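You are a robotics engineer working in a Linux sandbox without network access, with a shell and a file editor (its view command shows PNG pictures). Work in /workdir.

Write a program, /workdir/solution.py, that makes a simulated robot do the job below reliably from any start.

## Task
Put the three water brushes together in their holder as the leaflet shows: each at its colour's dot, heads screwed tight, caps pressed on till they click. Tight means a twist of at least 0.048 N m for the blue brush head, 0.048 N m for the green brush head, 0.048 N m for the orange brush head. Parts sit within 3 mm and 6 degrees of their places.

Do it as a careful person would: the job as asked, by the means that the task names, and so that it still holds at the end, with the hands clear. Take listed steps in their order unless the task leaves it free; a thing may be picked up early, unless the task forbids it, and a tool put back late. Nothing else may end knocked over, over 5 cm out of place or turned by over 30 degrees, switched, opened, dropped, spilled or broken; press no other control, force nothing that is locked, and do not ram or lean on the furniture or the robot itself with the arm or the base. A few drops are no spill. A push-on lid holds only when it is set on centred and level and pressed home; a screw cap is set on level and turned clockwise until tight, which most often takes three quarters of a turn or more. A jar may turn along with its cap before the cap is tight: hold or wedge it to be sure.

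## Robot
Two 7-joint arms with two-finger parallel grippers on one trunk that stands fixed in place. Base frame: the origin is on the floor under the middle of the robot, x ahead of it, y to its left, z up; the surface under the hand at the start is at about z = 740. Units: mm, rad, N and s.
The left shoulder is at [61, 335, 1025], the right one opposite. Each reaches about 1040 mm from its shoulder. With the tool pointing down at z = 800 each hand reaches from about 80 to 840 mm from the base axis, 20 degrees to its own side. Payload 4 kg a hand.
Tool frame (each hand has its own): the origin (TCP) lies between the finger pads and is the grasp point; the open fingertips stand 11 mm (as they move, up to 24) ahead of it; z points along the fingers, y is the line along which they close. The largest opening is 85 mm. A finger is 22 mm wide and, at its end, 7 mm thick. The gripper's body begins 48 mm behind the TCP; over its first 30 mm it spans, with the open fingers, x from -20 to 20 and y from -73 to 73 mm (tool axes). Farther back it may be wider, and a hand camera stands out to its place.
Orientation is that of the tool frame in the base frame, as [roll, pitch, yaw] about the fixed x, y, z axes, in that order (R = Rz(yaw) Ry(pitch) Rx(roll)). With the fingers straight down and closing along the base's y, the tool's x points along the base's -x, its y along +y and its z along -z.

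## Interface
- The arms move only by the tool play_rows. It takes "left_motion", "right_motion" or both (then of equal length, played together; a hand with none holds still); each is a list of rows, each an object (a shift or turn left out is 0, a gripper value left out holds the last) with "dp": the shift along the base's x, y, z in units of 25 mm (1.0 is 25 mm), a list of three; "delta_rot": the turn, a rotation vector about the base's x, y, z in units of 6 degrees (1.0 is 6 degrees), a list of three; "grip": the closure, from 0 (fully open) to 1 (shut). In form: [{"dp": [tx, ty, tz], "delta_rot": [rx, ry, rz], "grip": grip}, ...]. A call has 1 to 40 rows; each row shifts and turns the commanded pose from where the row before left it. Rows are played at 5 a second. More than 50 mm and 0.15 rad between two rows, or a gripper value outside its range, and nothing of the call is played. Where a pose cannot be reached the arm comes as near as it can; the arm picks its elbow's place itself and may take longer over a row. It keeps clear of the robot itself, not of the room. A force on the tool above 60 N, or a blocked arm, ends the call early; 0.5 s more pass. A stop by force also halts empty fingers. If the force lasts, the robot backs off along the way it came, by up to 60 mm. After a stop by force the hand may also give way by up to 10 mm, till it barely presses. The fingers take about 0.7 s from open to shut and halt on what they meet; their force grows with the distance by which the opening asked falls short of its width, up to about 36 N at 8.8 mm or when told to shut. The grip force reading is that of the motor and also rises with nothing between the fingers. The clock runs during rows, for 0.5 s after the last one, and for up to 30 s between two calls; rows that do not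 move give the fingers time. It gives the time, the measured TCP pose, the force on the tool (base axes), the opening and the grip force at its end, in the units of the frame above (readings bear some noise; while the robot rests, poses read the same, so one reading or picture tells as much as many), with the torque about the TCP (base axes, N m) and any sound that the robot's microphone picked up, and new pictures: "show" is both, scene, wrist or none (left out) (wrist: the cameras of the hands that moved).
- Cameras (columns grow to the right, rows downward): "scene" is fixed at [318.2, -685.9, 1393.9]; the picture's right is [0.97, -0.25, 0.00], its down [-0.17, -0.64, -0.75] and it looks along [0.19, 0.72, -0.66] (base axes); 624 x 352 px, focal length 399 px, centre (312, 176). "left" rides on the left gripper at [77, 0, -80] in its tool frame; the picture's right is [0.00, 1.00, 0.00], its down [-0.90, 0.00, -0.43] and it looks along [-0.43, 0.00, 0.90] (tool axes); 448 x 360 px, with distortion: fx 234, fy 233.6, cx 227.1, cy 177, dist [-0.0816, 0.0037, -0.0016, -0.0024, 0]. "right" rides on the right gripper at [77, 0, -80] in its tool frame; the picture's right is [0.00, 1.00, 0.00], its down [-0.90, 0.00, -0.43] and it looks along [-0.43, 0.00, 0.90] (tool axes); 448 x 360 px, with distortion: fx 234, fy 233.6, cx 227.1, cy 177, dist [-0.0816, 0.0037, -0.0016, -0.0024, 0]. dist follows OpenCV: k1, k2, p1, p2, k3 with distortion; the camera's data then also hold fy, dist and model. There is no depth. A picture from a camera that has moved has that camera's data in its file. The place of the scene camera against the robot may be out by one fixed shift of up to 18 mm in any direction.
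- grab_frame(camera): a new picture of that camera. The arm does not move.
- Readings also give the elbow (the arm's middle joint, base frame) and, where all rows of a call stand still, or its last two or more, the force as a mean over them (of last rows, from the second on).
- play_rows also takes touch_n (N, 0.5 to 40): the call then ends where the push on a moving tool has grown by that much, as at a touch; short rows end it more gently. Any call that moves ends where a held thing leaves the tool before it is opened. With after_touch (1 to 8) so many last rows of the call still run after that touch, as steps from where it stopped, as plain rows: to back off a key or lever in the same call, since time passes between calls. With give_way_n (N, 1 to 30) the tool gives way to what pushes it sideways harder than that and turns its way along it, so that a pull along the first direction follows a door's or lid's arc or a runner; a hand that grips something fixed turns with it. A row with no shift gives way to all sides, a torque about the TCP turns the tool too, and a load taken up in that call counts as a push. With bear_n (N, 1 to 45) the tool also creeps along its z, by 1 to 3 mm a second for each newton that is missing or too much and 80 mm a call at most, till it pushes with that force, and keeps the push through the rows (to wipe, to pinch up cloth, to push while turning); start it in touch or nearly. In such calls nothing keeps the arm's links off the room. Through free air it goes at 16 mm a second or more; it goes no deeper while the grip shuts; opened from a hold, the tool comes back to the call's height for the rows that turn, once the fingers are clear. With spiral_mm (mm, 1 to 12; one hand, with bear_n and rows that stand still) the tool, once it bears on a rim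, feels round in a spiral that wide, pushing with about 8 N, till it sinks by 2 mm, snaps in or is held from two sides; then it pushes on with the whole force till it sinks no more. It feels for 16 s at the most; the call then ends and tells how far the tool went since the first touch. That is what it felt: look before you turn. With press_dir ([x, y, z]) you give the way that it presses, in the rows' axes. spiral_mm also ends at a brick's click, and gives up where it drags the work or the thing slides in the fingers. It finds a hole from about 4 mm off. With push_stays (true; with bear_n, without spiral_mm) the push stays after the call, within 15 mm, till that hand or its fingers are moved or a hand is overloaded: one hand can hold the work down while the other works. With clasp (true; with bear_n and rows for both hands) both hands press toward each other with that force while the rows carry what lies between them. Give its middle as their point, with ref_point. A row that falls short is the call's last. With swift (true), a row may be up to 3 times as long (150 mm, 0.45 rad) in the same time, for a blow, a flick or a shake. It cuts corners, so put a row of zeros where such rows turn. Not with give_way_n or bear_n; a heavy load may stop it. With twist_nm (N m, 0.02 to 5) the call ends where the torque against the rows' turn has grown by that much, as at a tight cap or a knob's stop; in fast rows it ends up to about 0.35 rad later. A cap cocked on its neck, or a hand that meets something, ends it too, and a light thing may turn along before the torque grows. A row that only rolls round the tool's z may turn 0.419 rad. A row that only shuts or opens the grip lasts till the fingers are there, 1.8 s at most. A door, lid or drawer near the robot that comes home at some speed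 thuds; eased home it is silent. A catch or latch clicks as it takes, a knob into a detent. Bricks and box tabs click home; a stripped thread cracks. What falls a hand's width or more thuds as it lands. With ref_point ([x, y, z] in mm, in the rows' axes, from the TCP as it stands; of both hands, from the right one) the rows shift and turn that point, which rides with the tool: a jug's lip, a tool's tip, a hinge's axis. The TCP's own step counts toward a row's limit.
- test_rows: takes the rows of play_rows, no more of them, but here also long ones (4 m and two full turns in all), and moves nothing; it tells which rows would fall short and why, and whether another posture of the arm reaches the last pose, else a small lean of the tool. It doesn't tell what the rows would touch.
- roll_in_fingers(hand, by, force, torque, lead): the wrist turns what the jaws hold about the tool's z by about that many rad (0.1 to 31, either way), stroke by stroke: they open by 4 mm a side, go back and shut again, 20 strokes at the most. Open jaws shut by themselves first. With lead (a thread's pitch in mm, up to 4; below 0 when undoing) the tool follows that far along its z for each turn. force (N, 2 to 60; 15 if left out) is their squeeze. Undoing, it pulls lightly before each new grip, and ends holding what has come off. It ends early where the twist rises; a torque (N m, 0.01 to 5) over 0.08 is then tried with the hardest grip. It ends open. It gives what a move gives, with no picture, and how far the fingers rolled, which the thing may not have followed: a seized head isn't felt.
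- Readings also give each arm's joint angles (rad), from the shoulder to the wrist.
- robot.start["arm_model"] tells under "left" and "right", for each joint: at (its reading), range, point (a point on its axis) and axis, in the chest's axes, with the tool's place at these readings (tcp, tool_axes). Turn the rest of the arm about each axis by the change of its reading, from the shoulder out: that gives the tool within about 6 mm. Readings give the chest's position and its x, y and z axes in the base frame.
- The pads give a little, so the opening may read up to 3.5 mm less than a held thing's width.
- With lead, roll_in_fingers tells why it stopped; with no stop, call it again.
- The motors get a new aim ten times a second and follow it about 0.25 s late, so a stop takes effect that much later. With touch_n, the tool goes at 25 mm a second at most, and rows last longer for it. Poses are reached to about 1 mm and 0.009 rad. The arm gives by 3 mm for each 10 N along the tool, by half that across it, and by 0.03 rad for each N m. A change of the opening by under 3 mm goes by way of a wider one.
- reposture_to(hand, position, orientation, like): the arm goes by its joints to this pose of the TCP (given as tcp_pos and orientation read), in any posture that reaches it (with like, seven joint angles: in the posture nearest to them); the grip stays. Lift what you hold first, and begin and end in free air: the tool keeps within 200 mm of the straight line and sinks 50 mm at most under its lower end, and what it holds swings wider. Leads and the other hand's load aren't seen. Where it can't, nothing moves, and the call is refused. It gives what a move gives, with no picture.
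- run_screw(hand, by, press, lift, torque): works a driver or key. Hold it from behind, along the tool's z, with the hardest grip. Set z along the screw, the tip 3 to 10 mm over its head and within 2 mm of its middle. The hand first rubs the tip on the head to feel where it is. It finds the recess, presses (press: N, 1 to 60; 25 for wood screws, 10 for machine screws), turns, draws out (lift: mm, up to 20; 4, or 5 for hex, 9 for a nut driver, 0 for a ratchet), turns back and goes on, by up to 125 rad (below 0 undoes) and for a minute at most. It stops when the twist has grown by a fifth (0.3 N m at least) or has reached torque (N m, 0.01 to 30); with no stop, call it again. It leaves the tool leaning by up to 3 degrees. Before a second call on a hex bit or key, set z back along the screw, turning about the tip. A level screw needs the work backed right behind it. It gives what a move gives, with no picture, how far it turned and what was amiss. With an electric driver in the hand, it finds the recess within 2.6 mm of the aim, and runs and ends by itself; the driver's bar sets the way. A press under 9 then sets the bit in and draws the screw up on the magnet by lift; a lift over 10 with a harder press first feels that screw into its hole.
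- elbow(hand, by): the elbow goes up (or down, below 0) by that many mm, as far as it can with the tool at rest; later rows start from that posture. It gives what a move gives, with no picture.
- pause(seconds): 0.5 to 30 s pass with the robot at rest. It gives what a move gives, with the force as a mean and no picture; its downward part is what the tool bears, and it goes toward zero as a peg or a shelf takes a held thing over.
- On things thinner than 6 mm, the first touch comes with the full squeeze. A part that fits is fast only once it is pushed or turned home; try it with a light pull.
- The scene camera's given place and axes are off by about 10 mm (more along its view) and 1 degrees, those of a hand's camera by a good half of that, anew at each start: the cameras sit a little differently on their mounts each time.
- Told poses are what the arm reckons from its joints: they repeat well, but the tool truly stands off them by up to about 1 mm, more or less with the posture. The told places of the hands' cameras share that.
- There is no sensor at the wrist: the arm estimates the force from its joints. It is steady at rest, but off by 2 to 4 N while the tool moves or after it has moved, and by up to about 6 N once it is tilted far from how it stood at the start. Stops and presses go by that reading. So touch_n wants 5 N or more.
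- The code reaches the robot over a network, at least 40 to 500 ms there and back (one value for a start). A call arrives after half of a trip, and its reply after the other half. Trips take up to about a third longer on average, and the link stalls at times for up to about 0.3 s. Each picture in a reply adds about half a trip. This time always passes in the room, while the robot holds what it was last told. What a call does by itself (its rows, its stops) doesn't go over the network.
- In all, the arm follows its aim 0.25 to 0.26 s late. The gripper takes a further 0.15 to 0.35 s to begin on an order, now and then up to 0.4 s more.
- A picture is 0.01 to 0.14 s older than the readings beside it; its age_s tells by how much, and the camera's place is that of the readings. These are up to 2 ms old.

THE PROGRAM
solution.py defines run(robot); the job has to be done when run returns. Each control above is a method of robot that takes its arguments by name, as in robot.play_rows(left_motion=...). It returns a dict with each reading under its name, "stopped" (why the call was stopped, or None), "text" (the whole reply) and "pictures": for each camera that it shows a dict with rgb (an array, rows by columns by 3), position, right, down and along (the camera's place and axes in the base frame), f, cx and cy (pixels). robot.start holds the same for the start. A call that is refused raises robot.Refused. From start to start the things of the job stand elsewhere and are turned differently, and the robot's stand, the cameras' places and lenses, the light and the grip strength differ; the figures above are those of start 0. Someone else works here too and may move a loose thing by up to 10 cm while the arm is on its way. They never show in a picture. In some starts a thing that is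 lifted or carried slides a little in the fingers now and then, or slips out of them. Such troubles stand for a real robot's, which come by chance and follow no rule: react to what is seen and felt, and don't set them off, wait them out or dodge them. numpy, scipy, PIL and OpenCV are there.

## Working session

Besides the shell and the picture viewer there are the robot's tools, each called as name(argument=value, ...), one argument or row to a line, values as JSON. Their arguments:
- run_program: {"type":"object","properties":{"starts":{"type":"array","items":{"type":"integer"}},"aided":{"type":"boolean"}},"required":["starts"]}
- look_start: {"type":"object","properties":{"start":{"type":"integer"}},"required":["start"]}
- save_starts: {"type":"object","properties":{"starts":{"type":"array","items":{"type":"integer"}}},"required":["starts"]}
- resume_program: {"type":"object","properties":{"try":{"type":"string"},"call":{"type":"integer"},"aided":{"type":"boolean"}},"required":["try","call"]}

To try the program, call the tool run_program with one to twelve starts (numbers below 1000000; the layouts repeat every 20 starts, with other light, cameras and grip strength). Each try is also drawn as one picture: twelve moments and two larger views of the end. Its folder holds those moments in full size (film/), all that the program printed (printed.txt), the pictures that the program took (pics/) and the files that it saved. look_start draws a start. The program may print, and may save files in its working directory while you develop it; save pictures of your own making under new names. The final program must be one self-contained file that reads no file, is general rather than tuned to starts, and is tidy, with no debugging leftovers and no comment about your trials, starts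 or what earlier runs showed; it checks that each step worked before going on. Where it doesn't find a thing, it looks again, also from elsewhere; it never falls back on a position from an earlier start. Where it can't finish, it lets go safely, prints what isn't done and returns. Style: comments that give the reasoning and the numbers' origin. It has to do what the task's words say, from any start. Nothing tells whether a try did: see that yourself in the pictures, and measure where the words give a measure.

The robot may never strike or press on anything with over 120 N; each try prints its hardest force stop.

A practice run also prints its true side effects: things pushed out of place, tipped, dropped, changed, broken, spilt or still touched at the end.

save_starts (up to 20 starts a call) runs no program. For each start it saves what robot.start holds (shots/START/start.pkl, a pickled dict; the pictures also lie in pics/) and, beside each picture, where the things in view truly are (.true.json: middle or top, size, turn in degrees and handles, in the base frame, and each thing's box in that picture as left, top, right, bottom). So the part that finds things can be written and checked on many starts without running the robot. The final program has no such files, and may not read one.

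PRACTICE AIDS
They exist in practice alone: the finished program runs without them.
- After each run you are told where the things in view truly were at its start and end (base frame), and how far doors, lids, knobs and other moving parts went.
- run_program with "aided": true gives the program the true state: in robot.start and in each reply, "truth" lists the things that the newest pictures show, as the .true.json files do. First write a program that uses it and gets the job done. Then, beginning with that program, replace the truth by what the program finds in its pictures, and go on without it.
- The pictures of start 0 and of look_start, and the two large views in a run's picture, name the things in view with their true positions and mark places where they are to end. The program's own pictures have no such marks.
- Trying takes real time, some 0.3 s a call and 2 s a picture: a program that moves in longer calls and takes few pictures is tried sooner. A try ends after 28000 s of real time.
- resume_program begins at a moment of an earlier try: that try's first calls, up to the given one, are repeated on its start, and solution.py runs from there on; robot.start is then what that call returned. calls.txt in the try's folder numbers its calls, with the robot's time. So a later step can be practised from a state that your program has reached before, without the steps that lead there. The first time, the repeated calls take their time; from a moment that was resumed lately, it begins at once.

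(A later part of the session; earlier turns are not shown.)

```bash
cd /workdir; cat src/10_head.py src/40_plan.py
```

```text
"""Put three water brushes together in their holder, in the leaflet's order: barrels, heads, caps.

Each hand first finds how its camera truly sits, by looking at the holder from several sides.
Parts are then found by fitting their outlines to the pictures, looked at again just before each
grip and each placing, and set home by touch. Whenever a check fails, the part is put down or
looked for anew and the step is planned afresh from what the cameras show.

Units are mm, degrees (unless named otherwise), N and s, in the robot's base frame.
"""
import collections
import contextlib
import copy
import itertools

import cv2
import numpy as np
from scipy.optimize import least_squares
from scipy.spatial.distance import cdist
from scipy.spatial.transform import Rotation

HANDS = ("left", "right")
KINDS = ("barrel", "head", "cap")
COLOURS = ("orange", "green", "blue")
UP = np.array([0.0, 0.0, 1.0])

# The set's measures, as pictures of it give them. The holder's frame has its origin in the
# middle of its top, y along the row of holes and the dots on the -x side.
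TABLE_Z = 740.0          # from the robot's description; only a first guess
BOARD_THICK = 18.0
HOLDER_HIGH = 34.0
HOLDER_HALF = (28.0, 90.0)
SLOTS = (-60.0, 0.0, 60.0)
HOLE_HALF = (7.1, 8.6)
HOLE_DEEP = 26.0
DOT_X, DOT_R = -18.0, 5.5
BOARD_X, BOARD_Y = (-190.0, 140.0), (-380.0, 380.0)
PEGS = [(x, y) for x in (-70.0, 30.0) for y in (-170.0, -240.0, -310.0)]
BRACKETS = [(x * i, y * j) for x, y in ((33.0, 80.0), (33.0, 95.0), (18.0, 95.0))
            for i in (-1, 1) for j in (-1, 1)]
PEG_HIGH = 16.0          # the brackets that hold the holder's corners are as high
WALL_Y = 605.0           # a wall ends the table on the left

# Each part as convex pieces, each piece as rings of (height over the foot, radius). The last
# piece of a barrel (its neck) and of a head (its bristles) is white, not coloured.
SHAPE = {
    "barrel": [[(0, 6.5), (2, 8), (88, 8), (90, 7)], [(90, 4.4), (99, 4.4)]],
    "head": [[(0, 7.5), (18, 7.5)], [(18, 5.2), (24, 5.2), (36, 2.6)], [(36, 2.6), (42, 2.6), (52, 0.3)]],
    "cap": [[(0, 7), (41, 7), (42, 6)]],
}
COLOURED = {"barrel": 1, "head": 2, "cap": 1}            # how many of the pieces are coloured
MIDDLE = {"barrel": 45.0, "head": 14.0, "cap": 21.0}     # of the coloured pieces, over the foot
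LENGTH = {"barrel": 99.0, "head": 52.0, "cap": 42.0}
WIDTH = {"barrel": 16.0, "head": 15.0, "cap": 14.0}
FLAT_WIDTH = 13.0                                        # a barrel is flattened along its x
LYING_AXIS = {"barrel": 6.5, "head": 7.5, "cap": 7.0}    # height of the axis when it lies
# A finished part's foot over the holder's top: each sits on the shoulder of the one below.
SEAT = {"barrel": -HOLE_DEEP, "head": -HOLE_DEEP + 90.0, "cap": -HOLE_DEEP + 90.0 + 18.0}
BRUSH_HIGH = SEAT["cap"] + LENGTH["cap"]
# How far over its seat a part rests until it is fastened: a head's thread begins 3 mm below the
# neck's rim, a cap stops 1.5 mm short of its snap.
LOOSE = {"barrel": 0.0, "head": 6.0, "cap": 1.5}


class Trouble(Exception):
    """A step did not come out as planned, so the job has to look again."""


class Halt(Exception):
    """Going on would do harm."""


def unit(v):
    return v / np.maximum(np.linalg.norm(v, axis=-1, keepdims=True), 1e-9)


def turn(rotvec):
    return Rotation.from_rotvec(rotvec).as_matrix()


def about_y(deg):
    c, s = np.cos(np.radians(deg)), np.sin(np.radians(deg))
    return np.array([[c, 0.0, s], [0.0, 1.0, 0.0], [-s, 0.0, c]])


def about_z(deg):
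    c, s = np.cos(np.radians(deg)), np.sin(np.radians(deg))
    return np.array([[c, -s, 0.0], [s, c, 0.0], [0.0, 0.0, 1.0]])


def heading(v):
    return float(np.degrees(np.arctan2(v[1], v[0])))


def wrap(deg):
    return (deg + 180.0) % 360.0 - 180.0


def angle_between(a, b):
    return float(np.degrees(np.arccos(np.clip(unit(a) @ unit(b), -1.0, 1.0))))


class Pose:
    """A frame: origin p and axes R (as columns). For a part, p is its foot and z its axis."""

    def __init__(self, p, R=None):
        self.p = np.array(p, float)
        self.R = np.eye(3) if R is None else np.array(R, float)

    @property
    def axis(self):
        return self.R[:, 2]

    @property
    def lean(self):
        return angle_between(self.axis, UP)

    def at(self, local):
        return np.asarray(local, float) @ self.R.T + self.p

    def along(self, heights):
        """Points on the z axis."""
        return self.p + np.multiply.outer(np.asarray(heights, float), self.axis)

    def local(self, points):
        return (np.asarray(points, float) - self.p) @ self.R

    def __mul__(self, other):
        return Pose(self.at(other.p), self.R @ other.R)

    def inverse(self):
        return Pose(-self.R.T @ self.p, self.R.T)

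    def shifted(self, by):
        return Pose(self.p + by, self.R)

    def raised(self, by):
        return self.shifted(by * UP)

    def nudged(self, step, pivot=(0.0, 0.0, 0.0)):
        """Shifted by step[:3] and turned by step[3:] (rad) about a pivot, all in its own axes."""
        rot = turn(step[3:])
        return self * Pose(step[:3] + pivot - rot @ pivot, rot)


# ---------------------------------------------------------------------------- the gripper

DOWN = np.diag([-1.0, 1.0, -1.0])
FULL_OPENING = 85.0
FINGERTIP = 24.0         # ahead of the TCP, with the fingers nearly shut
PAD_HALF = 11.0
CAMERA = (77.0, 0.0, -80.0)


def tool_pose(p, yaw, tilt=0.0):
    """The fingers always close level. A tilt above 0 lifts the camera's side of the hand."""
    return Pose(p, about_z(yaw) @ about_y(tilt) @ DOWN)


def yaw_and_tilt(tool):
    yaw = heading(tool.R[:, 1]) - 90.0
    x, _, z = about_z(-yaw) @ tool.axis
    return yaw, float(np.degrees(np.arctan2(-x, -z)))


def gripper_boxes(opening):
    """The hand as boxes (low and high corner) in the tool's frame; the first eight are fingers.

    The tips draw back on an arc as they open, to 11 mm at the full opening. What the fingers
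    sweep in closing on a part counts as hand too, or they might take a second thing with it.
    """
    half, tip = opening / 2, FINGERTIP - (opening - 12.0) ** 2 / 410.0
    core = WIDTH["barrel"] / 2
    one_side = [(PAD_HALF, half, half + 8, tip - 16, tip), (14, half, half + 17, -14, tip - 16),
                (20, half, half + 28, -32, -14), (20, half, min(half + 41, 73), -48, -32),
                (PAD_HALF, core, half, -14, FINGERTIP), (20, core, half, -48, -14)]
    boxes = [np.sort([(-x, side * inner, back), (x, side * outer, front)], axis=0)
             for x, inner, outer, back, front in one_side for side in (-1, 1)]
    return np.array(boxes + [((-20, -73, -78), (20, 73, -48)),          # knuckles and palm
                             ((-45, -30, -350), (45, 30, -78)),         # round body and wrist,
                             ((-30, -45, -350), (30, 45, -78)),         # as two boxes
                             ((40, -17, -130), (103, 17, -70)),         # camera on its stalk
                             ((30, -47, -178), (80, 47, -140)),         # housing above it
                             ((-60, -18, -130), (-40, 18, -80))], float)  # plug opposite


def box_corners(boxes):
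    pick = np.array(list(itertools.product((0, 1), repeat=3)))
    return boxes[:, pick, np.arange(3)]


# ---------------------------------------------------------------------------- plans

HOVER = 65.0              # over the grip, for the look before the fingers go down
OPENINGS = (30.0, 22.0)   # for a barrel or less; the narrow one is for crowded places
TOP_GRIP = {"head": 5.0, "cap": 8.0}      # from above, the fingertips end this far short of the foot
# A lying part is taken at a slant, so that a quarter turn of the wrist can stand it up. The pads
# meet it this far from its middle toward the hand, which leaves its foot free.
SLANTS, SLANT_GRIP = (60.0, 50.0, 40.0, 30.0), {"barrel": 14.0, "head": 2.0, "cap": 5.0}
SKEWS = (0.0, -20.0, 20.0, -40.0, 40.0)    # askew by more, the pads' edges would miss a cap's sides
LEANS = (0.0, 30.0, 45.0)                  # tilts that take the hand away from something tall
MOST_TILT = 62.0          # beyond it the camera's stalk or the plug comes down to the board
TIP_ROOM = 2.0            # between the fingertips and what the part lies on
# What a part is put on reaches this far over its seat: hole's rim, barrel's neck, head's bristles.
ENTRY = {"barrel": HOLE_DEEP, "head": 9.0, "cap": 34.0}

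SHOVES = (30.0, 55.0, 85.0)    # the longest frees a barrel's middle from another barrel beside it
RUN_UP = 5.0                   # between the fingers and a part's end before a shove

# `pose` is the part's pose that the plan was made for.
Plan = collections.namedtuple("Plan", "cost arm pose grip opening purpose goal")


def openings(span):
    return np.add(OPENINGS, max(0.0, span - WIDTH["barrel"]))


def side_grip(kind, pose, yaw, tilt):
    """A grip from the part's side, with the fingertips as far past its axis as a lying part allows."""
    tool = tool_pose(np.zeros(3), yaw, tilt)
    lengthwise = tool.axis @ pose.axis
    across = unit(tool.axis - lengthwise * pose.axis)
    # At a slant, it is one corner of the fingertips that leads.
    leading = PAD_HALF * np.sign(tool.R[:, 0] @ across) if tilt else 0.0
    height = MIDDLE[kind] - (SLANT_GRIP[kind] * np.sign(lengthwise) if tilt else 0.0)
    return placing([leading, 0.0, FINGERTIP], pose.along(height) + (LYING_AXIS[kind] - TIP_ROOM) * across, yaw, tilt)


def tips_down(point, yaw, tilt):
    """The stance that has the lowest edge of the fingertips just over a point on a level."""
    return placing([-PAD_HALF * np.sign(tilt), 0.0, FINGERTIP], point + TIP_ROOM * UP, yaw, tilt)


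def grips(kind, pose, cramped):
    """Stances in which a part might be taken, each with a charge for being unusual.

    In a cramped place the hand may lean away, stand off centre or askew. It may also take a standing
    cap above the height of the board's edge and the brackets, and a lying one by its two ends.
    """
    if not is_standing(pose):
        yaw, under = heading(pose.axis), pose.along(MIDDLE[kind]) - LYING_AXIS[kind] * UP
        sides = itertools.product((0.0, 180.0), SKEWS, (0.0, 20.0)) if cramped else [(0.0, 0.0, t) for t in SLANTS]
        ends = itertools.product((90.0, -90.0), LEANS) if cramped and kind == "cap" else []
        return ([(abs(tilt - 45.0) / 60 + abs(skew) / 40, side_grip(kind, pose, yaw + about + skew, tilt))
                 for about, skew, tilt in sides]
                + [(1.0, tips_down(under, yaw + about, tilt)) for about, tilt in ends])
    if kind == "barrel" or pose.lean > 90:
        yaws = heading(pose.R[:, 0]) + np.arange(0, 360, 90 if kind == "barrel" else 30)
        return [(0.0, side_grip(kind, pose, yaw, -40.0)) for yaw in yaws] if cramped else []
    tilts, asides = ((0.0, -20.0, -35.0, 20.0), (0.0, -5.0, 5.0)) if cramped else ([0.0], [0.0])
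    variants = itertools.product(tilts, asides, (0.0, 13.0) if kind == "cap" else [0.0], range(0, 360, 15))
    return [(abs(tilt) / 100 + abs(aside) / 20 + higher / 40,
             placing([aside, 0.0, FINGERTIP], pose.along(TOP_GRIP[kind] + higher + abs(tilt) / 10), yaw, tilt))
            for tilt, aside, higher, yaw in variants]


def moved_along(stance, before, after):
    """The stance that is to a part's new pose what `stance` was to its old one."""
    turned = 0.0 if is_standing(after) else wrap(heading(after.axis) - heading(before.axis))
    return np.r_[after.p + about_z(turned) @ (stance[:3] - before.p), stance[3] + turned, stance[4]]


def stance_cost(arm, stance, opening, part):
    """The arm's strain, with charges for a tight fit and for setbacks; infinite if it will not do."""
    strain = arm.posture(stance)[0]
    if strain > 1:
        return np.inf
    gap, height = arm.scene.hand_gaps([tool_at(stance)], opening, part)
    if gap < 1.0 or height < TIP_ROOM - 1:
        return np.inf
    setbacks = sum(np.linalg.norm(stance[:2] - bad[:2]) < 25 and abs(wrap(stance[3] - bad[3])) < 25
                   and abs(stance[4] - bad[4]) < 5 for bad in arm.setbacks)
    return max(strain, 0.3) + 1.5 * ramp(-gap, -10.0, 0.0) + 0.5 * setbacks


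def grip_cost(arm, part, grip):
    """The cost of a grip with the opening that suits it; one that the camera cannot watch is dear."""
    cost, opening = min((stance_cost(arm, grip, opening, part) + charge, opening)
                        for opening, charge in zip(openings(Load(part, tool_at(grip)).span), (0.0, 0.4)))
    if np.isfinite(cost):
        eye = tool_at(grip).at(CAMERA)
        cost += sum(not arm.scene.in_view(part, eye + rise * UP) for rise in (0.0, HOVER))
    return cost, opening


def mounts(arm, load):
    """Stances that put the load on its seat, each with its cost."""
    part, tilt = load.part, load.upright_tilt
    seat = arm.scene.seat(part.kind, part.colour)
    if part.kind == "barrel":            # the hole is oblong, like the barrel
        yaws = heading(seat.R[:, 0]) + 90 * load.by_flats + np.array([0.0, 180.0]) if abs(tilt) < MOST_TILT else []
    else:                                # screwing needs the wrist near the middle of its range
        rolls = range(-45, 46, 15) if part.kind == "head" else range(-120, 121, 20)
        in_line = abs(tilt) < 2 and abs(load.held.p[0]) < 2
        yaws = [arm.yaw_for(seat.p, roll) for roll in rolls] if in_line else []
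    over = 0.0 if part.kind == "barrel" else ENTRY[part.kind] + 10.0     # or the part below is in the way
    for yaw in yaws:
        goal = placing(load.held.p, seat.p, yaw, tilt)
        yield stance_cost(arm, lifted(goal, over), OPENINGS[0], part), goal


def stands(arm, load, arms):
    """The same for standing the load on the board, where some arm can carry it on to its seat.

    It is set down by touch, so the fingertips may come right down to the board.
    """
    part = load.part
    high = arm.scene.seat(part.kind, part.colour).raised(ENTRY[part.kind] + 2 * LOAD_GAP).p

    def stretch(other, point):
        return max(0.3, other.stretch(np.r_[point[:2], high[2] + other.hand + FINGERTIP]))

    def onward(spot):
        return max(stretch(arm, spot) - 0.4, min(max(stretch(other, spot), stretch(other, high)) for other in arms))

    def cost(spot):                      # nothing is gained by standing it where it stands already
        return 2 * onward(spot) + (part.pose.lean < 5 and np.linalg.norm(spot - part.pose.p) < 60)

    if part.kind != "barrel" and abs(load.upright_tilt) < MOST_TILT:
        for rank, spot in enumerate(arm.scene.free_spots(part, 35.0, cost)[:4]):
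            for yaw in range(0, 360, 30):
                goal = placing(load.held.p, spot, yaw, load.upright_tilt)
                yield stance_cost(arm, lifted(goal, TIP_ROOM), OPENINGS[0], part) + 0.2 * rank, goal


def lays(arm, load, arms):
    """The same for laying it down; the cost includes that of the slanted grip that is to follow."""
    part, kind, tilt = load.part, load.part.kind, load.lying_tilt
    for rank, spot in enumerate(arm.scene.free_spots(part, LENGTH[kind] / 2 + 20.0)[:6]):
        for yaw in range(0, 360, 30):
            goal = placing(load.held.along(MIDDLE[kind]), spot + LYING_AXIS[kind] * UP, yaw, tilt)
            cost = stance_cost(arm, lifted(goal, TIP_ROOM), openings(load.width)[0], part) + 0.1 * rank
            if np.isfinite(cost) and abs(tilt) < MOST_TILT:
                pose = tool_at(goal) * load.held
                grip = side_grip(kind, pose, heading(pose.axis), 50.0)
                yield cost + min(stance_cost(other, grip, OPENINGS[0], part) for other in arms), goal


def goals(arm, load, purpose, arms, yaw):
    """The best stances for a purpose, with their costs; less turning from `yaw` is a little better."""
    found = mounts(arm, load) if purpose == "mount" else {"stand": stands, "lay": lays}[purpose](arm, load, arms)
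    found = [(cost + abs(wrap(goal[3] - yaw)) / 900, goal) for cost, goal in found if np.isfinite(cost)]
    return sorted(found, key=lambda entry: entry[0])[:3]


def shoves(part, arms):
    """Plans to push a lying part lengthwise with shut fingers, to where there is room beside it.

    The camera leads, or looks on from the side where the hand has no room for that. A head is
    not pushed by its bristles.
    """
    scene, kind, pose = arms[0].scene, part.kind, part.pose
    level = scene.level(pose.along(MIDDLE[kind]))
    for sign, far in itertools.product((1,) if kind == "head" else (1, -1), SHOVES):
        way = sign * unit(pose.axis * [1, 1, 0])
        passed = [pose.shifted(mm * way) for mm in np.linspace(0.0, far, 12)]
        ends = passed[-1].along([0.0, LENGTH[kind]])
        # It may brush along what it lies against, but has to end wholly on the same level.
        if scene.part_gaps(part, passed)[0] < -4 or np.any(scene.level(ends) != level):
            continue
        moved = copy.copy(part)
        moved.pose = passed[-1]
        then = min(stance_cost(arm, grip, openings(Load(moved, tool_at(grip)).span)[0], part)
                   for arm in arms for _, grip in grips(kind, moved.pose, cramped=True))
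        behind = pose.along(LENGTH[kind] * (sign < 0)) - (PAD_HALF + RUN_UP) * way
        hands = [(0.0, 0.0), *itertools.product((90.0, -90.0), LEANS)]
        for arm, (turned, tilt), aside in itertools.product(arms, hands, (0.0, -4.0, 4.0)):
            first = tips_down(np.r_[behind[:2], level] + aside * np.cross(UP, way), heading(-way) + turned, tilt)
            last = first + np.r_[(far + RUN_UP) * way, 0.0, 0.0]
            cost = max(stance_cost(arm, stance, 0.0, part) for stance in np.linspace(first, last, 8))
            if np.isfinite(cost + then):
                yield Plan(cost + then + far / 200 + (abs(turned) + tilt) / 300, arm, pose, first, 0.0, "shove", last)


def plans(part, arms, busy):
    """Ways to bring a part nearer to its seat, the best first; the busy arm is preferred.

    A part that cannot be mounted as it is gripped is stood up, or else laid down more handily.
    One that cannot be gripped at all is pushed clear.
    """
    for cramped in (False, True):
        options, pose = [], part.pose
        for arm in arms:
            own = []
            for charge, grip in grips(part.kind, pose, cramped):
                cost, opening = grip_cost(arm, part, grip)
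                cost += charge + 0.5 * (arm is not busy) + abs(wrap(grip[3] - arm.stance[3])) / 900
                if np.isfinite(cost):
                    own.append((cost, arm, grip, opening))
            options += sorted(own, key=lambda option: option[0])[:5]
        for purpose in ("mount", "stand", "lay"):
            found = [Plan(cost + more, arm, pose, grip, opening, purpose, goal)
                     for cost, arm, grip, opening in options
                     for more, goal in goals(arm, Load(part, tool_at(grip)), purpose, arms, grip[3])[:2]]
            found.sort(key=lambda plan: plan.cost)
            yield from sorted((plan for arm in arms for plan in [p for p in found if p.arm is arm][:4]),
                              key=lambda plan: plan.cost)
    if not is_standing(part.pose):
        yield from sorted(shoves(part, arms), key=lambda plan: plan.cost)[:4]


def plan_works(plan, part):
    """Whether the arm itself agrees that it can go through the whole plan from where it is."""
    arm, load = plan.arm, Load(part, tool_at(plan.grip))
    for there, roll in arm.ways(arm.stance, arm.roll, lifted(plan.grip, HOVER), max(arm.opening, plan.opening), None):
        grip = lifted(there[-1], -HOVER)
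        for onward, _ in arm.ways(grip, roll, plan.goal, load.width, load):
            if arm.reaches(there + [grip] + onward):
                return True
    return False
```

```bash
cd /workdir; cat src/30_arm.py
```

```text
# ---------------------------------------------------------------------------- the arms
# A stance is the tool's (x, y, z, yaw, tilt), as tool_pose takes them.

ROW_SHIFT, ROW_TURN = 40.0, 7.5    # a row may have 50 mm and 8.6 degrees
HEADROOM = 60.0                    # moves across pass over a standing head (52 mm), seen or not
HAND_GAP, LOAD_GAP = 15.0, 28.0    # on the way; a load gets more, since it may slide out a little
FEEL_PACE = 3.0                    # mm a row when feeling: a stop acts a row late, 3 mm are 10 N
ELBOW_RADIUS, ELBOW_ROOM = 55.0, 30.0
ELBOW_PACE = 60.0                  # swinging round, the elbow may move half as far again as the tool
NATURAL_JOINTS = [0.0, 0.35, 0.0, 1.5, 0.0, 1.3, 0.0]     # rad: elbow up, fingers down, nothing twisted
TOUCH = 6.0                        # N; the force reading is off by up to 4 N while the tool moves


def tool_at(stance):
    return tool_pose(stance[:3], *stance[3:])


def lifted(stance, by):
    return stance + [0.0, 0.0, by, 0.0, 0.0]


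def placing(local, point, yaw, tilt):
    """The stance that brings a point given in the tool's frame to `point`."""
    return np.r_[point - tool_pose(np.zeros(3), yaw, tilt).at(local), yaw, tilt]


def steps(corners, shift, swing):
    """Stances from the first corner (left out) to the last, at most so many mm and degrees apart."""
    found = []
    for a, b in zip(corners, corners[1:]):
        count = max(np.linalg.norm(b[:3] - a[:3]) / shift, np.linalg.norm(b[3:] - a[3:]) / swing, 1)
        found += list(np.linspace(a, b, 1 + int(np.ceil(count)))[1:])
    return found


def rows_along(tool, stances, swing):
    """Rows for play_rows, in its units of 25 mm and 6 degrees; a wider turn than `swing` is split."""
    rows = []
    for stance in stances:
        aim = tool_at(stance)
        rotvec = np.degrees(Rotation.from_matrix(aim.R @ tool.R.T).as_rotvec())
        count = 1 + int(np.linalg.norm(rotvec) / swing)
        rows += [{"dp": ((aim.p - tool.p) / 25 / count).tolist(),
                  "delta_rot": (rotvec / 6 / count).tolist()}] * count
        tool = aim
    return rows


class Load:
    """A part in the fingers, with its pose in the tool's frame and the tilts that stand or lay it.

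    `span` is what the open fingers have to clear, `width` what they come to rest on.
    """

    def __init__(self, part, tool):
        self.part, held = part, tool.inverse() * part.pose
        self.by_flats = part.kind == "barrel" and abs(held.R[1, 0]) > 0.7
        skew = np.arcsin(min(1.0, abs(held.axis[1])))
        if skew > np.pi / 4:             # taken by its two ends, it can only be laid down again
            self.held, self.width, self.span = held, LENGTH[part.kind], LENGTH[part.kind]
            self.upright_tilt, self.lying_tilt = np.inf, yaw_and_tilt(tool)[1]
            return
        # Closing, the fingers turn and draw the part into their middle plane.
        tilt, middle = np.degrees(np.arctan2(held.axis[0], held.axis[2])), MIDDLE[part.kind]
        axes = about_y(tilt) @ about_z(90 * self.by_flats)
        self.held = Pose(held.along(middle) * [1, 0, 1] - middle * axes[:, 2], axes)
        self.width = FLAT_WIDTH if self.by_flats else WIDTH[part.kind]
        self.span = self.width / np.cos(skew) + 2 * PAD_HALF * np.tan(skew)
        self.upright_tilt = wrap(180.0 - tilt)
        self.lying_tilt = min(wrap(self.upright_tilt + np.array([90.0, -90.0])), key=abs)


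class Arm:
    def __init__(self, robot, name, scene):
        self.robot, self.name, self.scene = robot, name, scene
        self.side = 1 if name == "left" else -1
        self.lens, self.load = Lens(), None
        self.holder = None                   # the holder's pose as this arm reckons it
        self.aim, self.setbacks = None, []   # the last goal, and those that led to trouble
        start = robot.start
        model = start["arm_model"][name]
        chain = np.vstack([np.array(model["point"])[[1, 3, 5]], model["tcp"]])
        self.shoulder = Pose(start["chest position"], np.transpose(start["chest axes"])).at(chain[0])
        self.upper, self.fore, self.hand = np.linalg.norm(np.diff(chain, axis=0), axis=1)
        self.stance = np.zeros(5)
        self.read(start)

    def read(self, reply):
        name = self.name
        self.tool = Pose(reply[f"{name}_tcp_pos"],
                         Rotation.from_euler("xyz", reply[f"{name}_orientation"]).as_matrix())
        self.stance = self.near(np.r_[self.tool.p, yaw_and_tilt(self.tool)])
        self.opening, self.elbow = reply[f"{name}_grip_width"], reply[f"{name}_elbow"]
        self.joints = np.degrees(reply[f"{name}_joint angles"])
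        self.roll = self.joints[6]
        self.scene.clicked |= any(sound in str(reply.get("heard")) for sound in ("snap", "click"))
        if self.load:
            part = self.load.part
            part.pose = self.tool * self.load.held
            if "held thing left" in reply["text"] or self.opening < 3:
                self.load = None
                part.lose()
                raise Trouble(f"the {part.name} slipped out of the fingers")
        return reply

    def look(self):
        picture = self.robot.grab_frame(camera=self.name)["pictures"][self.name]
        return View(picture, self.lens, self.tool, self.opening)

    def play(self, rows, **options):
        for first in range(0, len(rows), 40):
            reply = self.read(self.robot.play_rows(**{f"{self.name}_motion": rows[first:first + 40]}, **options))
            if reply["stopped"]:
                break
        return reply

    def set_opening(self, opening):
        self.play([{"grip": float(1 - opening / FULL_OPENING)}])

    def near(self, stance):
        """The same stance, with its yaw within half a turn of the present one."""
        return np.r_[stance[:3], self.stance[3] + wrap(stance[3] - self.stance[3]), stance[4]]

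    def wall_gap(self, elbows):
        holder = self.scene.holder
        return WALL_Y - ELBOW_RADIUS - holder.local(elbows)[..., 1] if holder else ELBOW_PACE

    def play_off_the_wall(self, rows):
        """The arm swings its elbow as it likes, so a call has no more rows than the wall allows.

        An elbow that draws near the wall is raised, which brings it back over the shoulder.
        """
        if self.wall_gap(self.elbow) < ELBOW_ROOM:
            self.read(self.robot.elbow(hand=self.name, by=80.0))
        while rows:
            gap = self.wall_gap(self.elbow)
            count = max(1, int(gap / ELBOW_PACE))
            if self.play(rows[:count])["stopped"]:
                raise Trouble(f"the {self.name} arm was stopped on its way")
            rows = rows[count:]
            if self.wall_gap(self.elbow) < min(gap - 2, ELBOW_ROOM + ELBOW_PACE):
                self.read(self.robot.elbow(hand=self.name, by=80.0))
                if self.wall_gap(self.elbow) < min(gap - 2, ELBOW_ROOM):
                    raise Trouble(f"the {self.name} elbow comes too near the wall")

    def follow(self, corners, pace=ROW_SHIFT):
        """Go through the corners, with a row of rest at each so that none is cut.

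        Rows count from the commanded pose, which a touch or a press leaves up to 15 mm off the
        true one, so a first miss of that size is made up for.
        """
        for way in (corners, corners[-1:]):
            stops = [self.stance] + [corner for corner in way for _ in range(2)]
            self.play_off_the_wall(rows_along(self.tool, steps(stops, pace, ROW_TURN), 8.4))
            self.stance[3] += 360.0 * round((way[-1][3] - self.stance[3]) / 360.0)
            miss = np.abs(way[-1] - self.stance)
            if miss.max() < 3:
                return
            if miss.max() > 20:
                break
        raise Trouble(f"the {self.name} arm did not get where it was sent")

    def rise(self, by):
        self.follow([lifted(self.stance, by)], pace=20.0)

    def centre(self, stance):
        """Settle on a stance near by. The arm sticks and slips, so each step goes 70 % of the way."""
        for _ in range(5):
            miss = self.near(stance) - self.stance
            if np.linalg.norm(miss[:2]) < 0.35 and abs(miss[2]) < 0.7:
                break
            share = 1.0 if np.linalg.norm(miss[:3]) > 2 else 0.7
            self.follow([self.stance + share * miss], pace=10.0)

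    def feel(self, stance, force=TOUCH, pace=FEEL_PACE):
        """Go toward a stance until something is felt.

        The reading's own error can end a call too, so a touch counts once it is felt twice.
        """
        touched_at = None
        for _ in range(6):
            corners = [self.stance, self.near(stance)]
            reply = self.play(rows_along(self.tool, steps(corners, pace, ROW_TURN), 8.4) + [{}], touch_n=force)
            if not reply["stopped"] or touched_at is not None and np.linalg.norm(self.tool.p - touched_at) < 1:
                break
            touched_at = self.tool.p

    def posture(self, stance):
        """How near a stance takes the arm to its limits (1 is at one), and the wrist's roll there.

        The elbow rests about 15 degrees outward of straight up, and can swing from there. The
        limits are those of arm_model: elbow straight or folded, wrist bent by 117 degrees or
        rolled by 175. A straight wrist is awkward too, since two of its joints then line up, and
        so is an elbow near the wall.
        """
        tool = tool_at(stance)
        span = tool.along(-self.hand) - self.shoulder
        far, line = np.linalg.norm(span), unit(span)
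        along = min(self.upper, (far ** 2 + self.upper ** 2 - self.fore ** 2) / (2 * far))
        up, swing = unit(UP - line * line[2]), np.array([15.0, 0.0, 30.0, -15.0, 45.0, 60.0])
        aside = (np.outer(np.cos(np.radians(swing)), up)
                 + np.outer(np.sin(np.radians(swing)), self.side * np.cross(up, line)))
        elbows = self.shoulder + along * line + np.sqrt(self.upper ** 2 - along ** 2) * aside
        back = unit(tool.local(elbows) + [0.0, 0.0, self.hand])
        bend = np.degrees(np.arccos(-back[:, 2]))
        roll = np.degrees(np.arctan2(self.side * back[:, 1], -back[:, 0]))
        strain = np.max([(bend - 85) / 30, (25 - bend) / 40, (np.abs(roll) - 110) / 65, np.abs(swing - 15) / 75,
                         (200 - self.wall_gap(elbows)) / 150], axis=0)
        return max(strain.min(), self.stretch(tool.along(-self.hand))), roll[0]

    def stretch(self, wrist):
        """How near the elbow is to being straight or folded, with the wrist at that point."""
        far = np.linalg.norm(wrist - self.shoulder)
        return max((far - (self.upper + self.fore - 135)) / 130, (350 - far) / 100)

    def yaw_for(self, point, roll):
        """The yaw that gives the wrist that roll, with the fingers down over a point."""
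        return self.side * (self.posture(np.r_[point, 0.0, 0.0])[1] - roll)

    def clear_way(self, start, goal, opening, load):
        """The corners of the lowest clear way, straight up, across and straight down; or None."""
        def room(stances):
            tools = [tool_at(stance) for stance in stances]
            gap, height = self.scene.hand_gaps(tools, opening, load and load.part)
            if load:
                load_gap, load_height = self.scene.part_gaps(load.part, [tool * load.held for tool in tools])
                gap, height = min(gap, load_gap - LOAD_GAP + HAND_GAP), min(height, load_height)
            return gap, height

        ends = [lifted(end, max(0.0, HEADROOM - room([end])[1])) for end in (start, goal)]
        for floor in self.scene.holder.p[2] + np.arange(50.0, 360.0, 25.0):
            a, b = (lifted(end, max(0.0, floor - end[2])) for end in ends)
            gap, height = room([a] + steps([a, b], 15.0, 8.0))
            if gap > HAND_GAP and height > HEADROOM - 3:
                return [a, b, goal]
        return None

    def ways(self, start, roll, goal, opening, load):
        """Clear ways to the goal, each with the roll that it ends with; the least wound first."""
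        ends = []
        for turns in (-360.0, 0.0, 360.0):
            end = np.r_[goal[:3], start[3] + wrap(goal[3] - start[3]) + turns, goal[4]]
            rolls = [self.posture(stance)[1] for stance in [start] + steps([start, end], 150.0, 40.0)]
            end_roll = roll + wrap(np.diff(rolls)).sum()
            ends.append((max(abs(end_roll), 165.0) + 0.05 * abs(end[3] - start[3]), end_roll, end))
        for _, end_roll, end in sorted(ends, key=lambda entry: entry[0])[:2]:
            corners = self.clear_way(start, end, opening, load)
            if corners:
                yield corners, end_roll

    def reaches(self, corners):
        rows = rows_along(self.tool, steps([self.stance] + corners, 300.0, 45.0), 60.0)
        try:
            return "every row is in reach" in self.robot.test_rows(**{f"{self.name}_motion": rows})["text"]
        except self.robot.Refused:       # too long a way for one test
            return False

    def travel(self, goal, opening=None, beyond=0.0):
        """Go to a stance by a clear way, from which the tool can still go `beyond` mm down.

        The fingers take the new opening at the top of the way. Gives whether there was a way.
        """
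        self.aim, widest = goal, max(self.opening, opening or 0.0)
        for corners, _ in self.ways(self.stance, self.roll, goal, widest, self.load):
            if self.reaches(corners + [lifted(corners[-1], -beyond)]):
                corners = [b for a, b in zip([self.stance] + corners, corners) if np.abs(a - b).max() > 0.5]
                if opening is not None and abs(opening - self.opening) > 3:
                    if corners and np.allclose(corners[0][:2], self.stance[:2]):
                        self.follow([corners.pop(0)])
                    self.set_opening(opening)
                if corners:
                    self.follow(corners)
                return True
        return False

    def is_wound(self):
        """Bent the other way at shoulder or wrist, or twisted, the arm meets its limits and swings wide."""
        return (self.joints[1] < -15 or self.joints[5] < 10 or np.abs(self.joints[[0, 2, 4]]).max() > 125
                or self.wall_gap(self.elbow) < ELBOW_ROOM)

    def unwind(self):
        """Take the natural posture, high over the table, from which every turn is open again."""
        home = self.shoulder + [400.0, -self.side * 80.0, 50.0]
        try:
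            self.rise(max(0.0, home[2] - self.stance[2]))
        except Trouble:
            if self.stance[2] < self.scene.holder.p[2] + BRUSH_HIGH + FINGERTIP + HAND_GAP:
                raise
            # Stretched out, the arm gets no higher until it is drawn in.
            self.follow([np.r_[(self.stance[:2] + home[:2]) / 2, home[2], self.stance[3:]]])
        for point in (home, self.tool.p):
            angles = Rotation.from_matrix(tool_pose(point, self.yaw_for(point, 0.0)).R).as_euler("xyz")
            with contextlib.suppress(self.robot.Refused):
                self.read(self.robot.reposture_to(hand=self.name, position=point.tolist(),
                                                  orientation=angles.tolist(), like=NATURAL_JOINTS))
                return
```

```bash
cd /workdir; cat src/50_job.py
```

```text
# ---------------------------------------------------------------------------- the job

# Wrist roll, tilt and distance of the views that show how a camera sits: rolling tells its
# sideways place on the hand, tilting its place along the fingers. The last three are spares.
CALIBRATION = ((140, -30, 160), (140, 10, 200), (60, 0, 160), (-30, 0, 190), (-120, -20, 170),
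               (-70, 0, 200), (20, 10, 200), (100, -15, 180))
# Spots (in the holder's frame) to look at when searching; a view spans about 400 x 250 mm.
SEARCH_SPOTS = [(x, y) for x in (-110.0, 50.0) for y in (-540.0, -350.0, -190.0, 0.0, 190.0, 350.0, 500.0)]
PARKING = {"left": 440.0, "right": -540.0}     # from the holder: past the board, but short of the wall
FIRST_LOOK = {"barrel": (-30.0, 250.0), "head": (-30.0, -270.0), "cap": (-30.0, -270.0)}
# By how much the height at which a part is first felt may differ from that at which it rests loose.
# A miss is felt higher by 26 mm for a barrel, by 3 mm for a head and by 10 mm or more for a cap.
LEEWAY = {"barrel": 7.0, "head": 1.7, "cap": 4.5}
SLIDE = {"barrel": 4.5, "head": 2.5, "cap": 2.5}     # the fingers sag by 3 mm when they lie level
# Aims along and across the camera's view; one picture tells the place along it less well.
AIMS = ((0.0, 0.0), (1.6, 0.0), (-1.6, 0.0), (0.0, 1.5), (0.0, -1.5), (3.2, 0.0), (-3.2, 0.0))
TIGHT_NM = 0.1            # twice the 0.048 N m that is asked for
THREAD_PITCH = 2.0
HOLE_PLAY = 13.0          # degrees that a barrel turns in its hole before it wedges
TRIES = 10                # for each step of the job


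class Job:
    def __init__(self, robot):
        self.robot, self.scene = robot, Scene()
        self.arms = [Arm(robot, name, self.scene) for name in HANDS]
        self.busy = None         # the arm at work; the other one is parked
        self.views = []          # pictures taken since anything was last seen to move
        self.given_up = set()    # parts that a whole search did not turn up, or that will not fasten

    # ------------------------------------------------------------------------ getting ready

    def find_holder(self):
        """A first pose of the holder, from the start's pictures or else from high over the table."""
        def pictures():
            yield from (self.robot.start["pictures"][name] for name in (*HANDS, "scene"))
            for arm, (x, y) in itertools.product(self.arms, ((400.0, 180.0), (560.0, 180.0), (480.0, 380.0))):
                arm.follow([arm.near(np.array([x, arm.side * y, 1080.0, arm.side * 20.0, 0.0]))])
                yield from (self.robot.grab_frame(camera=name)["pictures"][name] for name in (arm.name, "scene"))

        for picture in pictures():
            found = spot_holder(View(picture, Lens(), None, None), TABLE_Z + BOARD_THICK + HOLDER_HIGH)
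            if found:
                self.scene.slot = found[1]
                return self.scene.move_holder(found[0])
        raise Trouble("the holder was not found")

    def park(self, arm):
        """High and to its own side, where the other arm has the whole board free."""
        if arm is self.busy and arm.is_wound():
            arm.unwind()
        y = np.clip(self.scene.holder.p[1] + PARKING[arm.name], -500.0, 500.0)
        point = np.array([380.0, y, self.scene.holder.p[2] + 260.0])
        rolls = np.clip(arm.roll, -110.0, 110.0), 0.0
        if not any(arm.travel(np.r_[point, arm.yaw_for(point, roll), 0.0]) for roll in rolls):
            arm.unwind()
            raise Trouble(f"the {arm.name} arm found no way out")

    def use(self, arm):
        """Each arm reckons its place up to 1 mm off, so each goes by its own view of the holder."""
        if arm is not self.busy:
            self.park(next(other for other in self.arms if other is not arm))
            self.busy = arm
            if arm.holder is not None:
                self.scene.move_holder(arm.holder)
        if arm.is_wound():
            arm.unwind()

    def peer(self, arm, point, yaw, tilt, far):
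        """A view of the point from that far, a little above the picture's middle; or None."""
        stance = placing([15.0, 0.0, far + CAMERA[2]], point, yaw, tilt)
        if arm.posture(stance)[0] < 1:
            gap, height = self.scene.hand_gaps([tool_at(stance)], FULL_OPENING)
            if gap > HAND_GAP and height > 30 and arm.travel(stance, FULL_OPENING):
                return arm.look()
        return None

    def learn_camera(self, arm):
        self.use(arm)
        holder, sense = self.scene.holder, np.sign(arm.roll) or 1.0
        views, evidence = [], []
        for roll, tilt, far in CALIBRATION:
            view = self.peer(arm, holder.p, arm.yaw_for(holder.p, sense * roll), tilt, far)
            found = view and spot_holder(view, holder.p[2])
            if found and not views:
                learn_cast(view, found[0])
                found = spot_holder(view, holder.p[2])
            if found:
                views.append(view)
                evidence.append(found[2])
            if len(views) >= 5:
                fitted, worst = calibrate(views, evidence, holder)
                if worst < 1.5:
                    self.scene.move_holder(fitted)
                    arm.holder = self.scene.holder
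                    return
        raise Trouble(f"the {arm.name} camera's views of the holder do not agree")

    # ------------------------------------------------------------------------ finding parts

    def missing(self):
        return [part for part in self.scene.parts if part.pose is None and part not in self.given_up]

    def recognise(self, parts):
        for part in parts:
            if part.pose is None and self.views:
                part.pose = self.scene.search(part, self.views[-4:])

    def look(self, arm):
        """A view; loose parts near by that it shows to be gone are forgotten, and sought in it."""
        view = arm.look()
        gone = [part for part in self.scene.parts
                if part.pose is not None and not part.done and not (arm.load and arm.load.part is part)
                and np.linalg.norm(part.pose.p - view.camera.p) < 300
                and Sight(self.scene, view, part).has(part.pose) is False]
        for part in gone:
            part.lose()
        if gone:
            self.views = [view]
            self.recognise(gone)
        return view

    def find(self, parts):
        """Look over the table, outward from where the parts should be, until all are found.

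        Two views from different sides come first, since one may mistake standing for lying.
        """
        holder, first = self.scene.holder, parts[0]
        near = np.array(FIRST_LOOK[first.kind] if first.last_seen is None else holder.local(first.last_seen)[:2])
        near = np.clip(near, (-200.0, -560.0), (100.0, 500.0))
        spots = sorted(SEARCH_SPOTS, key=lambda s: np.linalg.norm(s - near) + 150.0 * (s[1] * near[1] < 0))
        for count, (x, y) in enumerate([near] + spots + spots):
            point = holder.at([x, y, -HOLDER_HIGH])
            arm = self.busy if abs(y) < 120 else self.arms[0 if y > 0 else 1]
            if arm.holder is None:
                continue
            self.use(arm)
            # The wrist swings to and fro between the views, so that each comes from a new side.
            rolls = (np.sign(arm.roll) or 1.0) * np.array([60, 130, 0] if abs(arm.roll) > 95 else [130, 60, 0])
            for roll in rolls * (1 if count <= len(spots) else -1):
                view = self.peer(arm, point, arm.yaw_for(point, roll), -12.0, 250.0)
                if view:
                    self.views.append(view)
                    break
            if count > 0:
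                self.recognise(parts)
            if all(part.pose is not None for part in parts):
                return
        self.given_up.update(part for part in parts if part.pose is None)

    def check_mouth(self, cap):
        """Look along a lying cap from both ends to see which one is open."""
        middle, yaw = cap.pose.along(MIDDLE["cap"]), heading(cap.pose.axis)
        self.use(min(self.arms, key=lambda arm: np.linalg.norm(arm.shoulder - middle) + 150 * (arm is not self.busy)))
        views = []
        for end in (0.0, 180.0):
            for aside, tilt in itertools.product((0.0, 25.0, -25.0), (-25.0, -12.0)):
                view = self.peer(self.busy, middle, yaw + end + aside, tilt, 170.0)
                if view:
                    views.append(view)
                    self.confirm(cap, view)
                    break
        if mouth_sign([Sight(self.scene, view, cap) for view in views], cap.pose) < 0:
            cap.pose = end_for_end("cap", cap.pose)

    def confirm(self, part, view):
        """Refine a loose part's pose in a close view, or find that it is not there."""
        if part.pose is not None:
            sights = [Sight(self.scene, view, part)]
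            pose = self.scene.refit(sights, part.pose)
            if match(sights, pose) > max(SURE - 0.1, self.scene.rival_match(sights, pose) - 0.05):
                rolled, part.pose = on_edge(pose) != on_edge(part.pose), pose
                if rolled:
                    raise Trouble(f"the {part.name} lies on another side than it seemed to")
                if (part.kind == "barrel" and not is_standing(pose) and neck_sign(sights, pose) < -0.5
                        or part.kind == "cap" and is_standing(pose) and mouth_sign(sights, pose) < 0):
                    part.pose = end_for_end(part.kind, pose)
                    raise Trouble(f"the {part.name} is the other way round")
                return
        part.lose()
        self.views = [view]
        raise Trouble(f"the {part.name} is not where it was")

    # ------------------------------------------------------------------------ handling parts

    def approach(self, plan, part):
        """Bring the fingers down to the part, with a look from above and one from close by."""
        arm = plan.arm
        if not arm.travel(lifted(plan.grip, HOVER), plan.opening, beyond=HOVER):
            raise Trouble(f"no way to the {part.name} was found")

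        def grip_after_a_look():
            self.confirm(part, self.look(arm))
            grip = arm.near(moved_along(plan.grip, plan.pose, part.pose))
            if (np.linalg.norm(part.pose.p - plan.pose.p) > 9
                    or self.scene.hand_gaps([tool_at(grip)], plan.opening, part)[0] < 0):
                raise Trouble(f"the way to the {part.name} has changed")
            return grip

        grip = grip_after_a_look()
        arm.centre(lifted(grip, HOVER))
        arm.feel(lifted(grip, 4.0), pace=5.0)
        grip = grip_after_a_look()
        arm.feel(grip)
        if arm.stance[2] > grip[2] + 2.5:
            raise Trouble(f"the fingers met something beside the {part.name}")
        arm.centre(np.r_[grip[:2], arm.stance[2], grip[3:]])

    def shove(self, plan, part):
        """Push the part along; where it comes to rest is then looked for."""
        arm, push = plan.arm, plan.goal - plan.grip
        arm.feel(arm.stance + push)
        part.pose, self.views = part.pose.shifted(push[:3]), []
        part.lose()
        arm.rise(HOVER)

    def take(self, plan, part):
        """Shut the fingers on the part; the opening tells whether they have it."""
        arm = plan.arm
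        arm.set_opening(0.0)
        load = Load(part, arm.tool)
        # The pads give, so that a part may read up to 3.5 mm narrower than it is.
        if not -3.5 < arm.opening - load.width < 1.5:
            arm.set_opening(plan.opening)
            raise Trouble(f"the fingers did not close on the {part.name}")
        arm.load, load.width = load, arm.opening
        part.pose, self.views = arm.tool * load.held, []

    def check_load(self, arm):
        """A view that shows the load still sitting as it was taken."""
        view, part = self.look(arm), arm.load.part
        offset = Sight(self.scene, view, part, held=True).foot_offset(part.pose)
        if abs(offset or 0.0) > SLIDE[part.kind] or abs(arm.opening - arm.load.width) > 1:
            raise Trouble(f"the {part.name} has slid in the fingers")
        return view

    def let_go(self, arm):
        arm.load, self.views = None, []
        arm.set_opening(min(FULL_OPENING, openings(arm.opening)[0]))

    def put_down(self, arm, purposes):
        """Set the load on a free spot by touch, from high enough for one that has slid."""
        part = arm.load.part
        for purpose in purposes:
            for _, goal in goals(arm, arm.load, purpose, self.arms, arm.stance[3]):
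                if arm.travel(lifted(goal, HOVER), beyond=HOVER + 5.0):
                    arm.feel(lifted(goal, -5.0))
                    part.pose = self.scene.rested(part.kind, tool_at(goal) * arm.load.held)
                    self.let_go(arm)
                    arm.rise(HOVER)
                    return
        raise Trouble(f"no place was found to put the {part.name} down")

    def seat_in_view(self, part, view):
        """The part's seat, with its place taken afresh from the holder or the part below."""
        scene = self.scene
        if part.kind == "barrel":
            holder, _, shares = fit_holder(view, scene.holder, scene.slot, scene.filled())
            if (shares > 0.5).sum() < 2:
                raise Trouble("the holder is not where it was")
            return holder * Pose([0.0, scene.slot[part.colour], SEAT["barrel"]])
        below = scene.below(part)
        sights, seat = [Sight(scene, view, below)], scene.seat(below.kind, below.colour)
        pose = max((fit_part(sights, seat, STANDING_SPREAD, (reach, 3, 2)) for reach in (3, 5, 7)),
                   key=lambda pose: match(sights, pose))
        if match(sights, pose) < 0.4 or np.linalg.norm(pose.p - seat.p) > 5:
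            if sights[0].has(seat) is False:
                below.lose()
                raise Trouble(f"the {below.name} is not where it was put")
            pose = seat
        return pose.raised(SEAT[part.kind] - SEAT[below.kind])

    def has_caught(self, arm, seat):
        """Whether a head that seemed to miss is on the thread after all, having slid in the fingers.

        It is lifted by less than the hole is deep. If it has caught, the barrel comes along and
        shows its colour where its white neck stood; both are then set back.
        """
        touch = arm.stance
        arm.rise(HOLE_DEEP - 6.0)
        view, neck = arm.look(), seat.at(8.0 * UP + 2.0 * RING)
        caught = view.sample(view.maps[arm.load.part.colour], view.project(neck)).mean() > 0.6
        if caught:
            arm.feel(lifted(touch, -3.0))
        return caught

    def set_on(self, arm):
        """Carry the load over its seat and lower it till it is felt to be in."""
        load, part, kind = arm.load, arm.load.part, arm.load.part.kind
        over, near = ENTRY[kind] + LOAD_GAP + 2.0, ENTRY[kind] + 5.0
        goal = next((goal for _, goal in goals(arm, load, "mount", self.arms, arm.stance[3])
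                     if arm.travel(lifted(goal, over), beyond=over)), None)
        if goal is None:
            raise Trouble(f"no way to the seat of the {part.name} was found")
        self.scene.clicked = False
        for aim in AIMS:
            seat = self.seat_in_view(part, self.check_load(arm))
            goal = placing(load.held.p, seat.p + about_z(goal[3]) @ [*aim, 0.0], *goal[3:])
            arm.feel(lifted(goal, near), pace=5.0)
            arm.centre(np.r_[goal[:2], arm.stance[2], goal[3:]])
            arm.feel(lifted(goal, LOOSE[kind] - LEEWAY[kind] - 2.0))
            if (abs(part.pose.p[2] - seat.p[2] - LOOSE[kind]) < LEEWAY[kind]
                    or kind == "cap" and self.scene.clicked or kind == "head" and self.has_caught(arm, seat)):
                part.pose = seat.raised(LOOSE[kind])
                return
            arm.rise(goal[2] + over - arm.stance[2])
        raise Trouble(f"the {part.name} does not go onto its seat")

    def screw(self, arm):
        """Screw the head down and tight; gives whether it is.

        The barrel turns along until it wedges in its hole, so both are turned back afterwards.
        """
        part, arm.load = arm.load.part, None
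        gap = part.pose.p[2] - self.scene.seat("head", part.colour).p[2]
        for _ in range(4):
            reply = arm.read(self.robot.roll_in_fingers(hand=arm.name, by=22.0, force=15.0, torque=TIGHT_NM,
                                                        lead=THREAD_PITCH))
            gap -= reply["fingers rolled"] / (2 * np.pi) * THREAD_PITCH
            arm.set_opening(WIDTH["head"] - 5.0)
            if "rose to the torque" in reply["text"] and gap < LEEWAY["head"]:
                arm.follow([arm.stance + [0.0, 0.0, 0.0, HOLE_PLAY, 0.0]])
                return True
        return False

    def press(self, arm):
        """Press the cap until it is heard to click, which takes about 10 N; gives whether it did."""
        for force in (18.0, 25.0, 32.0):
            if not self.scene.clicked:
                arm.play([{}] * 8, bear_n=force)
        return self.scene.clicked

    def mount(self, arm):
        """Put the load on its seat and fasten it. Once on, it is not pulled off: the brush would follow."""
        part = arm.load.part
        if not self.scene.on_seat(part):
            self.set_on(arm)
        fast = part.kind == "barrel" or (self.screw(arm) if part.kind == "head" else self.press(arm))
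        self.let_go(arm)
        part.pose, part.done = self.scene.seat(part.kind, part.colour), fast
        if not fast:
            self.given_up.add(part)
        arm.rise(ENTRY[part.kind] + 15.0)
        if Sight(self.scene, arm.look(), part).has(part.pose) is False:
            part.lose()
            raise Trouble(f"the {part.name} did not stay on its seat")

    # ------------------------------------------------------------------------ the whole job

    def recover(self):
        """After trouble, put down what is held and free the fingers."""
        arm = self.busy
        if arm and arm.load and not self.scene.on_seat(arm.load.part):
            self.put_down(arm, ("stand", "lay"))
        elif arm and 3 < arm.opening < OPENINGS[1] - 2:
            self.let_go(arm)

    def advance(self, part):
        """One step that brings the part nearer to its seat."""
        if self.missing():
            self.find(self.missing())
        if part.pose is None:
            raise Trouble(f"the {part.name} was not found")
        if part.kind == "barrel" and self.scene.on_seat(part):
            part.done = True
            return
        if part.kind == "cap" and not is_standing(part.pose):
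            self.check_mouth(part)
        for plan in plans(part, self.arms, self.busy):
            self.use(plan.arm)
            if plan_works(plan, part):
                self.approach(plan, part)
                if plan.purpose == "shove":
                    return self.shove(plan, part)
                self.take(plan, part)
                if plan.purpose == "mount":
                    self.mount(plan.arm)
                else:
                    self.put_down(plan.arm, [plan.purpose])
                return
        # The part may have been misread, or the arm may be wound up; both are begun afresh.
        part.lose()
        self.views = []
        self.busy.unwind()
        raise Trouble(f"no grip on the {part.name} was found")

    def persist(self, step, thing, finished):
        """Repeat a step until it is finished; what led to trouble is avoided the next time."""
        for arm in self.arms:
            arm.setbacks = []
        troubles, self.scene.clicked = 0, False
        for _ in range(TRIES):
            if finished():
                return
            try:
                self.recover()
                if troubles == 2 and self.scene.filled():      # brushes may have been knocked
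                    self.inspect()
                step(thing)
            except (Trouble, self.robot.Refused) as trouble:
                print(f"Trying again: {trouble}.")
                troubles += 1
                if self.busy and self.busy.aim is not None:
                    self.busy.setbacks.append(self.busy.aim)

    def is_due(self, part):
        return not part.done and part not in self.given_up and (part.kind == "barrel" or self.scene.below(part).done)

    def inspect(self):
        """Look at the brushes from the side; a part that does not show on its seat is to be done again.

        Every clearance is reckoned from the holder, so the job ends if three views all miss that.
        """
        scene = self.scene
        middle, yaw = scene.holder.p + 70.0 * UP, heading(scene.holder.R[:, 0])
        views = (self.peer(self.busy, middle, yaw + 180.0 + aside, tilt, 220.0)
                 for aside, tilt in itertools.product((0.0, 25.0, -25.0, 180.0), (-25.0, -10.0)))
        for count, view in enumerate(filter(None, views), 1):
            dots = [view.sample(view.maps[colour], view.project(scene.holder.at([DOT_X, y, 0.0] + 2.5 * RING))).mean()
                    for colour, y in scene.slot.items()]
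            if np.median(dots) > 0.5:          # a dot, or the brush that hides it, has its colour there
                for part in scene.parts:
                    if part.done and Sight(scene, view, part).has(part.pose) is False:
                        part.lose()
                return
            if count == 3:
                raise Halt("the holder has left its place")

    def assemble(self):
        self.find_holder()
        for arm, kinds in zip(self.arms, (KINDS[:1], KINDS[1:])):
            self.persist(self.learn_camera, arm, lambda: arm.holder)
            if not arm.holder:
                raise Trouble(f"the {arm.name} camera's place is not known")
            parts = [part for part in self.scene.parts if part.kind in kinds]
            self.persist(self.find, parts, lambda: not set(parts) & set(self.missing()))
        for _ in range(2):          # a second round makes up for what the first one left
            for part in self.scene.parts:
                self.persist(self.advance, part, lambda: not self.is_due(part))
            self.recover()
            self.inspect()
            if all(part.done for part in self.scene.parts):
                return
            self.given_up.clear()

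    def withdraw(self):
        """Leave nothing in the fingers, and the hand well over the work."""
        arm = self.busy
        if arm:
            try:
                self.recover()
            finally:
                if arm.load:
                    arm.feel(np.r_[arm.stance[:2], TABLE_Z, arm.stance[3:]])
                    self.let_go(arm)
                arm.rise(max(0.0, self.scene.holder.p[2] + 190.0 - arm.stance[2]))


def run(robot):
    job = Job(robot)
    for step in (job.assemble, job.withdraw):
        try:
            step()
        except (Halt, Trouble, robot.Refused) as trouble:
            print(f"Stopped: {trouble}.")
    undone = [part.name for part in job.scene.parts if not part.done]
    print(f"Not done: {', '.join(undone)}." if undone else "All three brushes are put together.")
```

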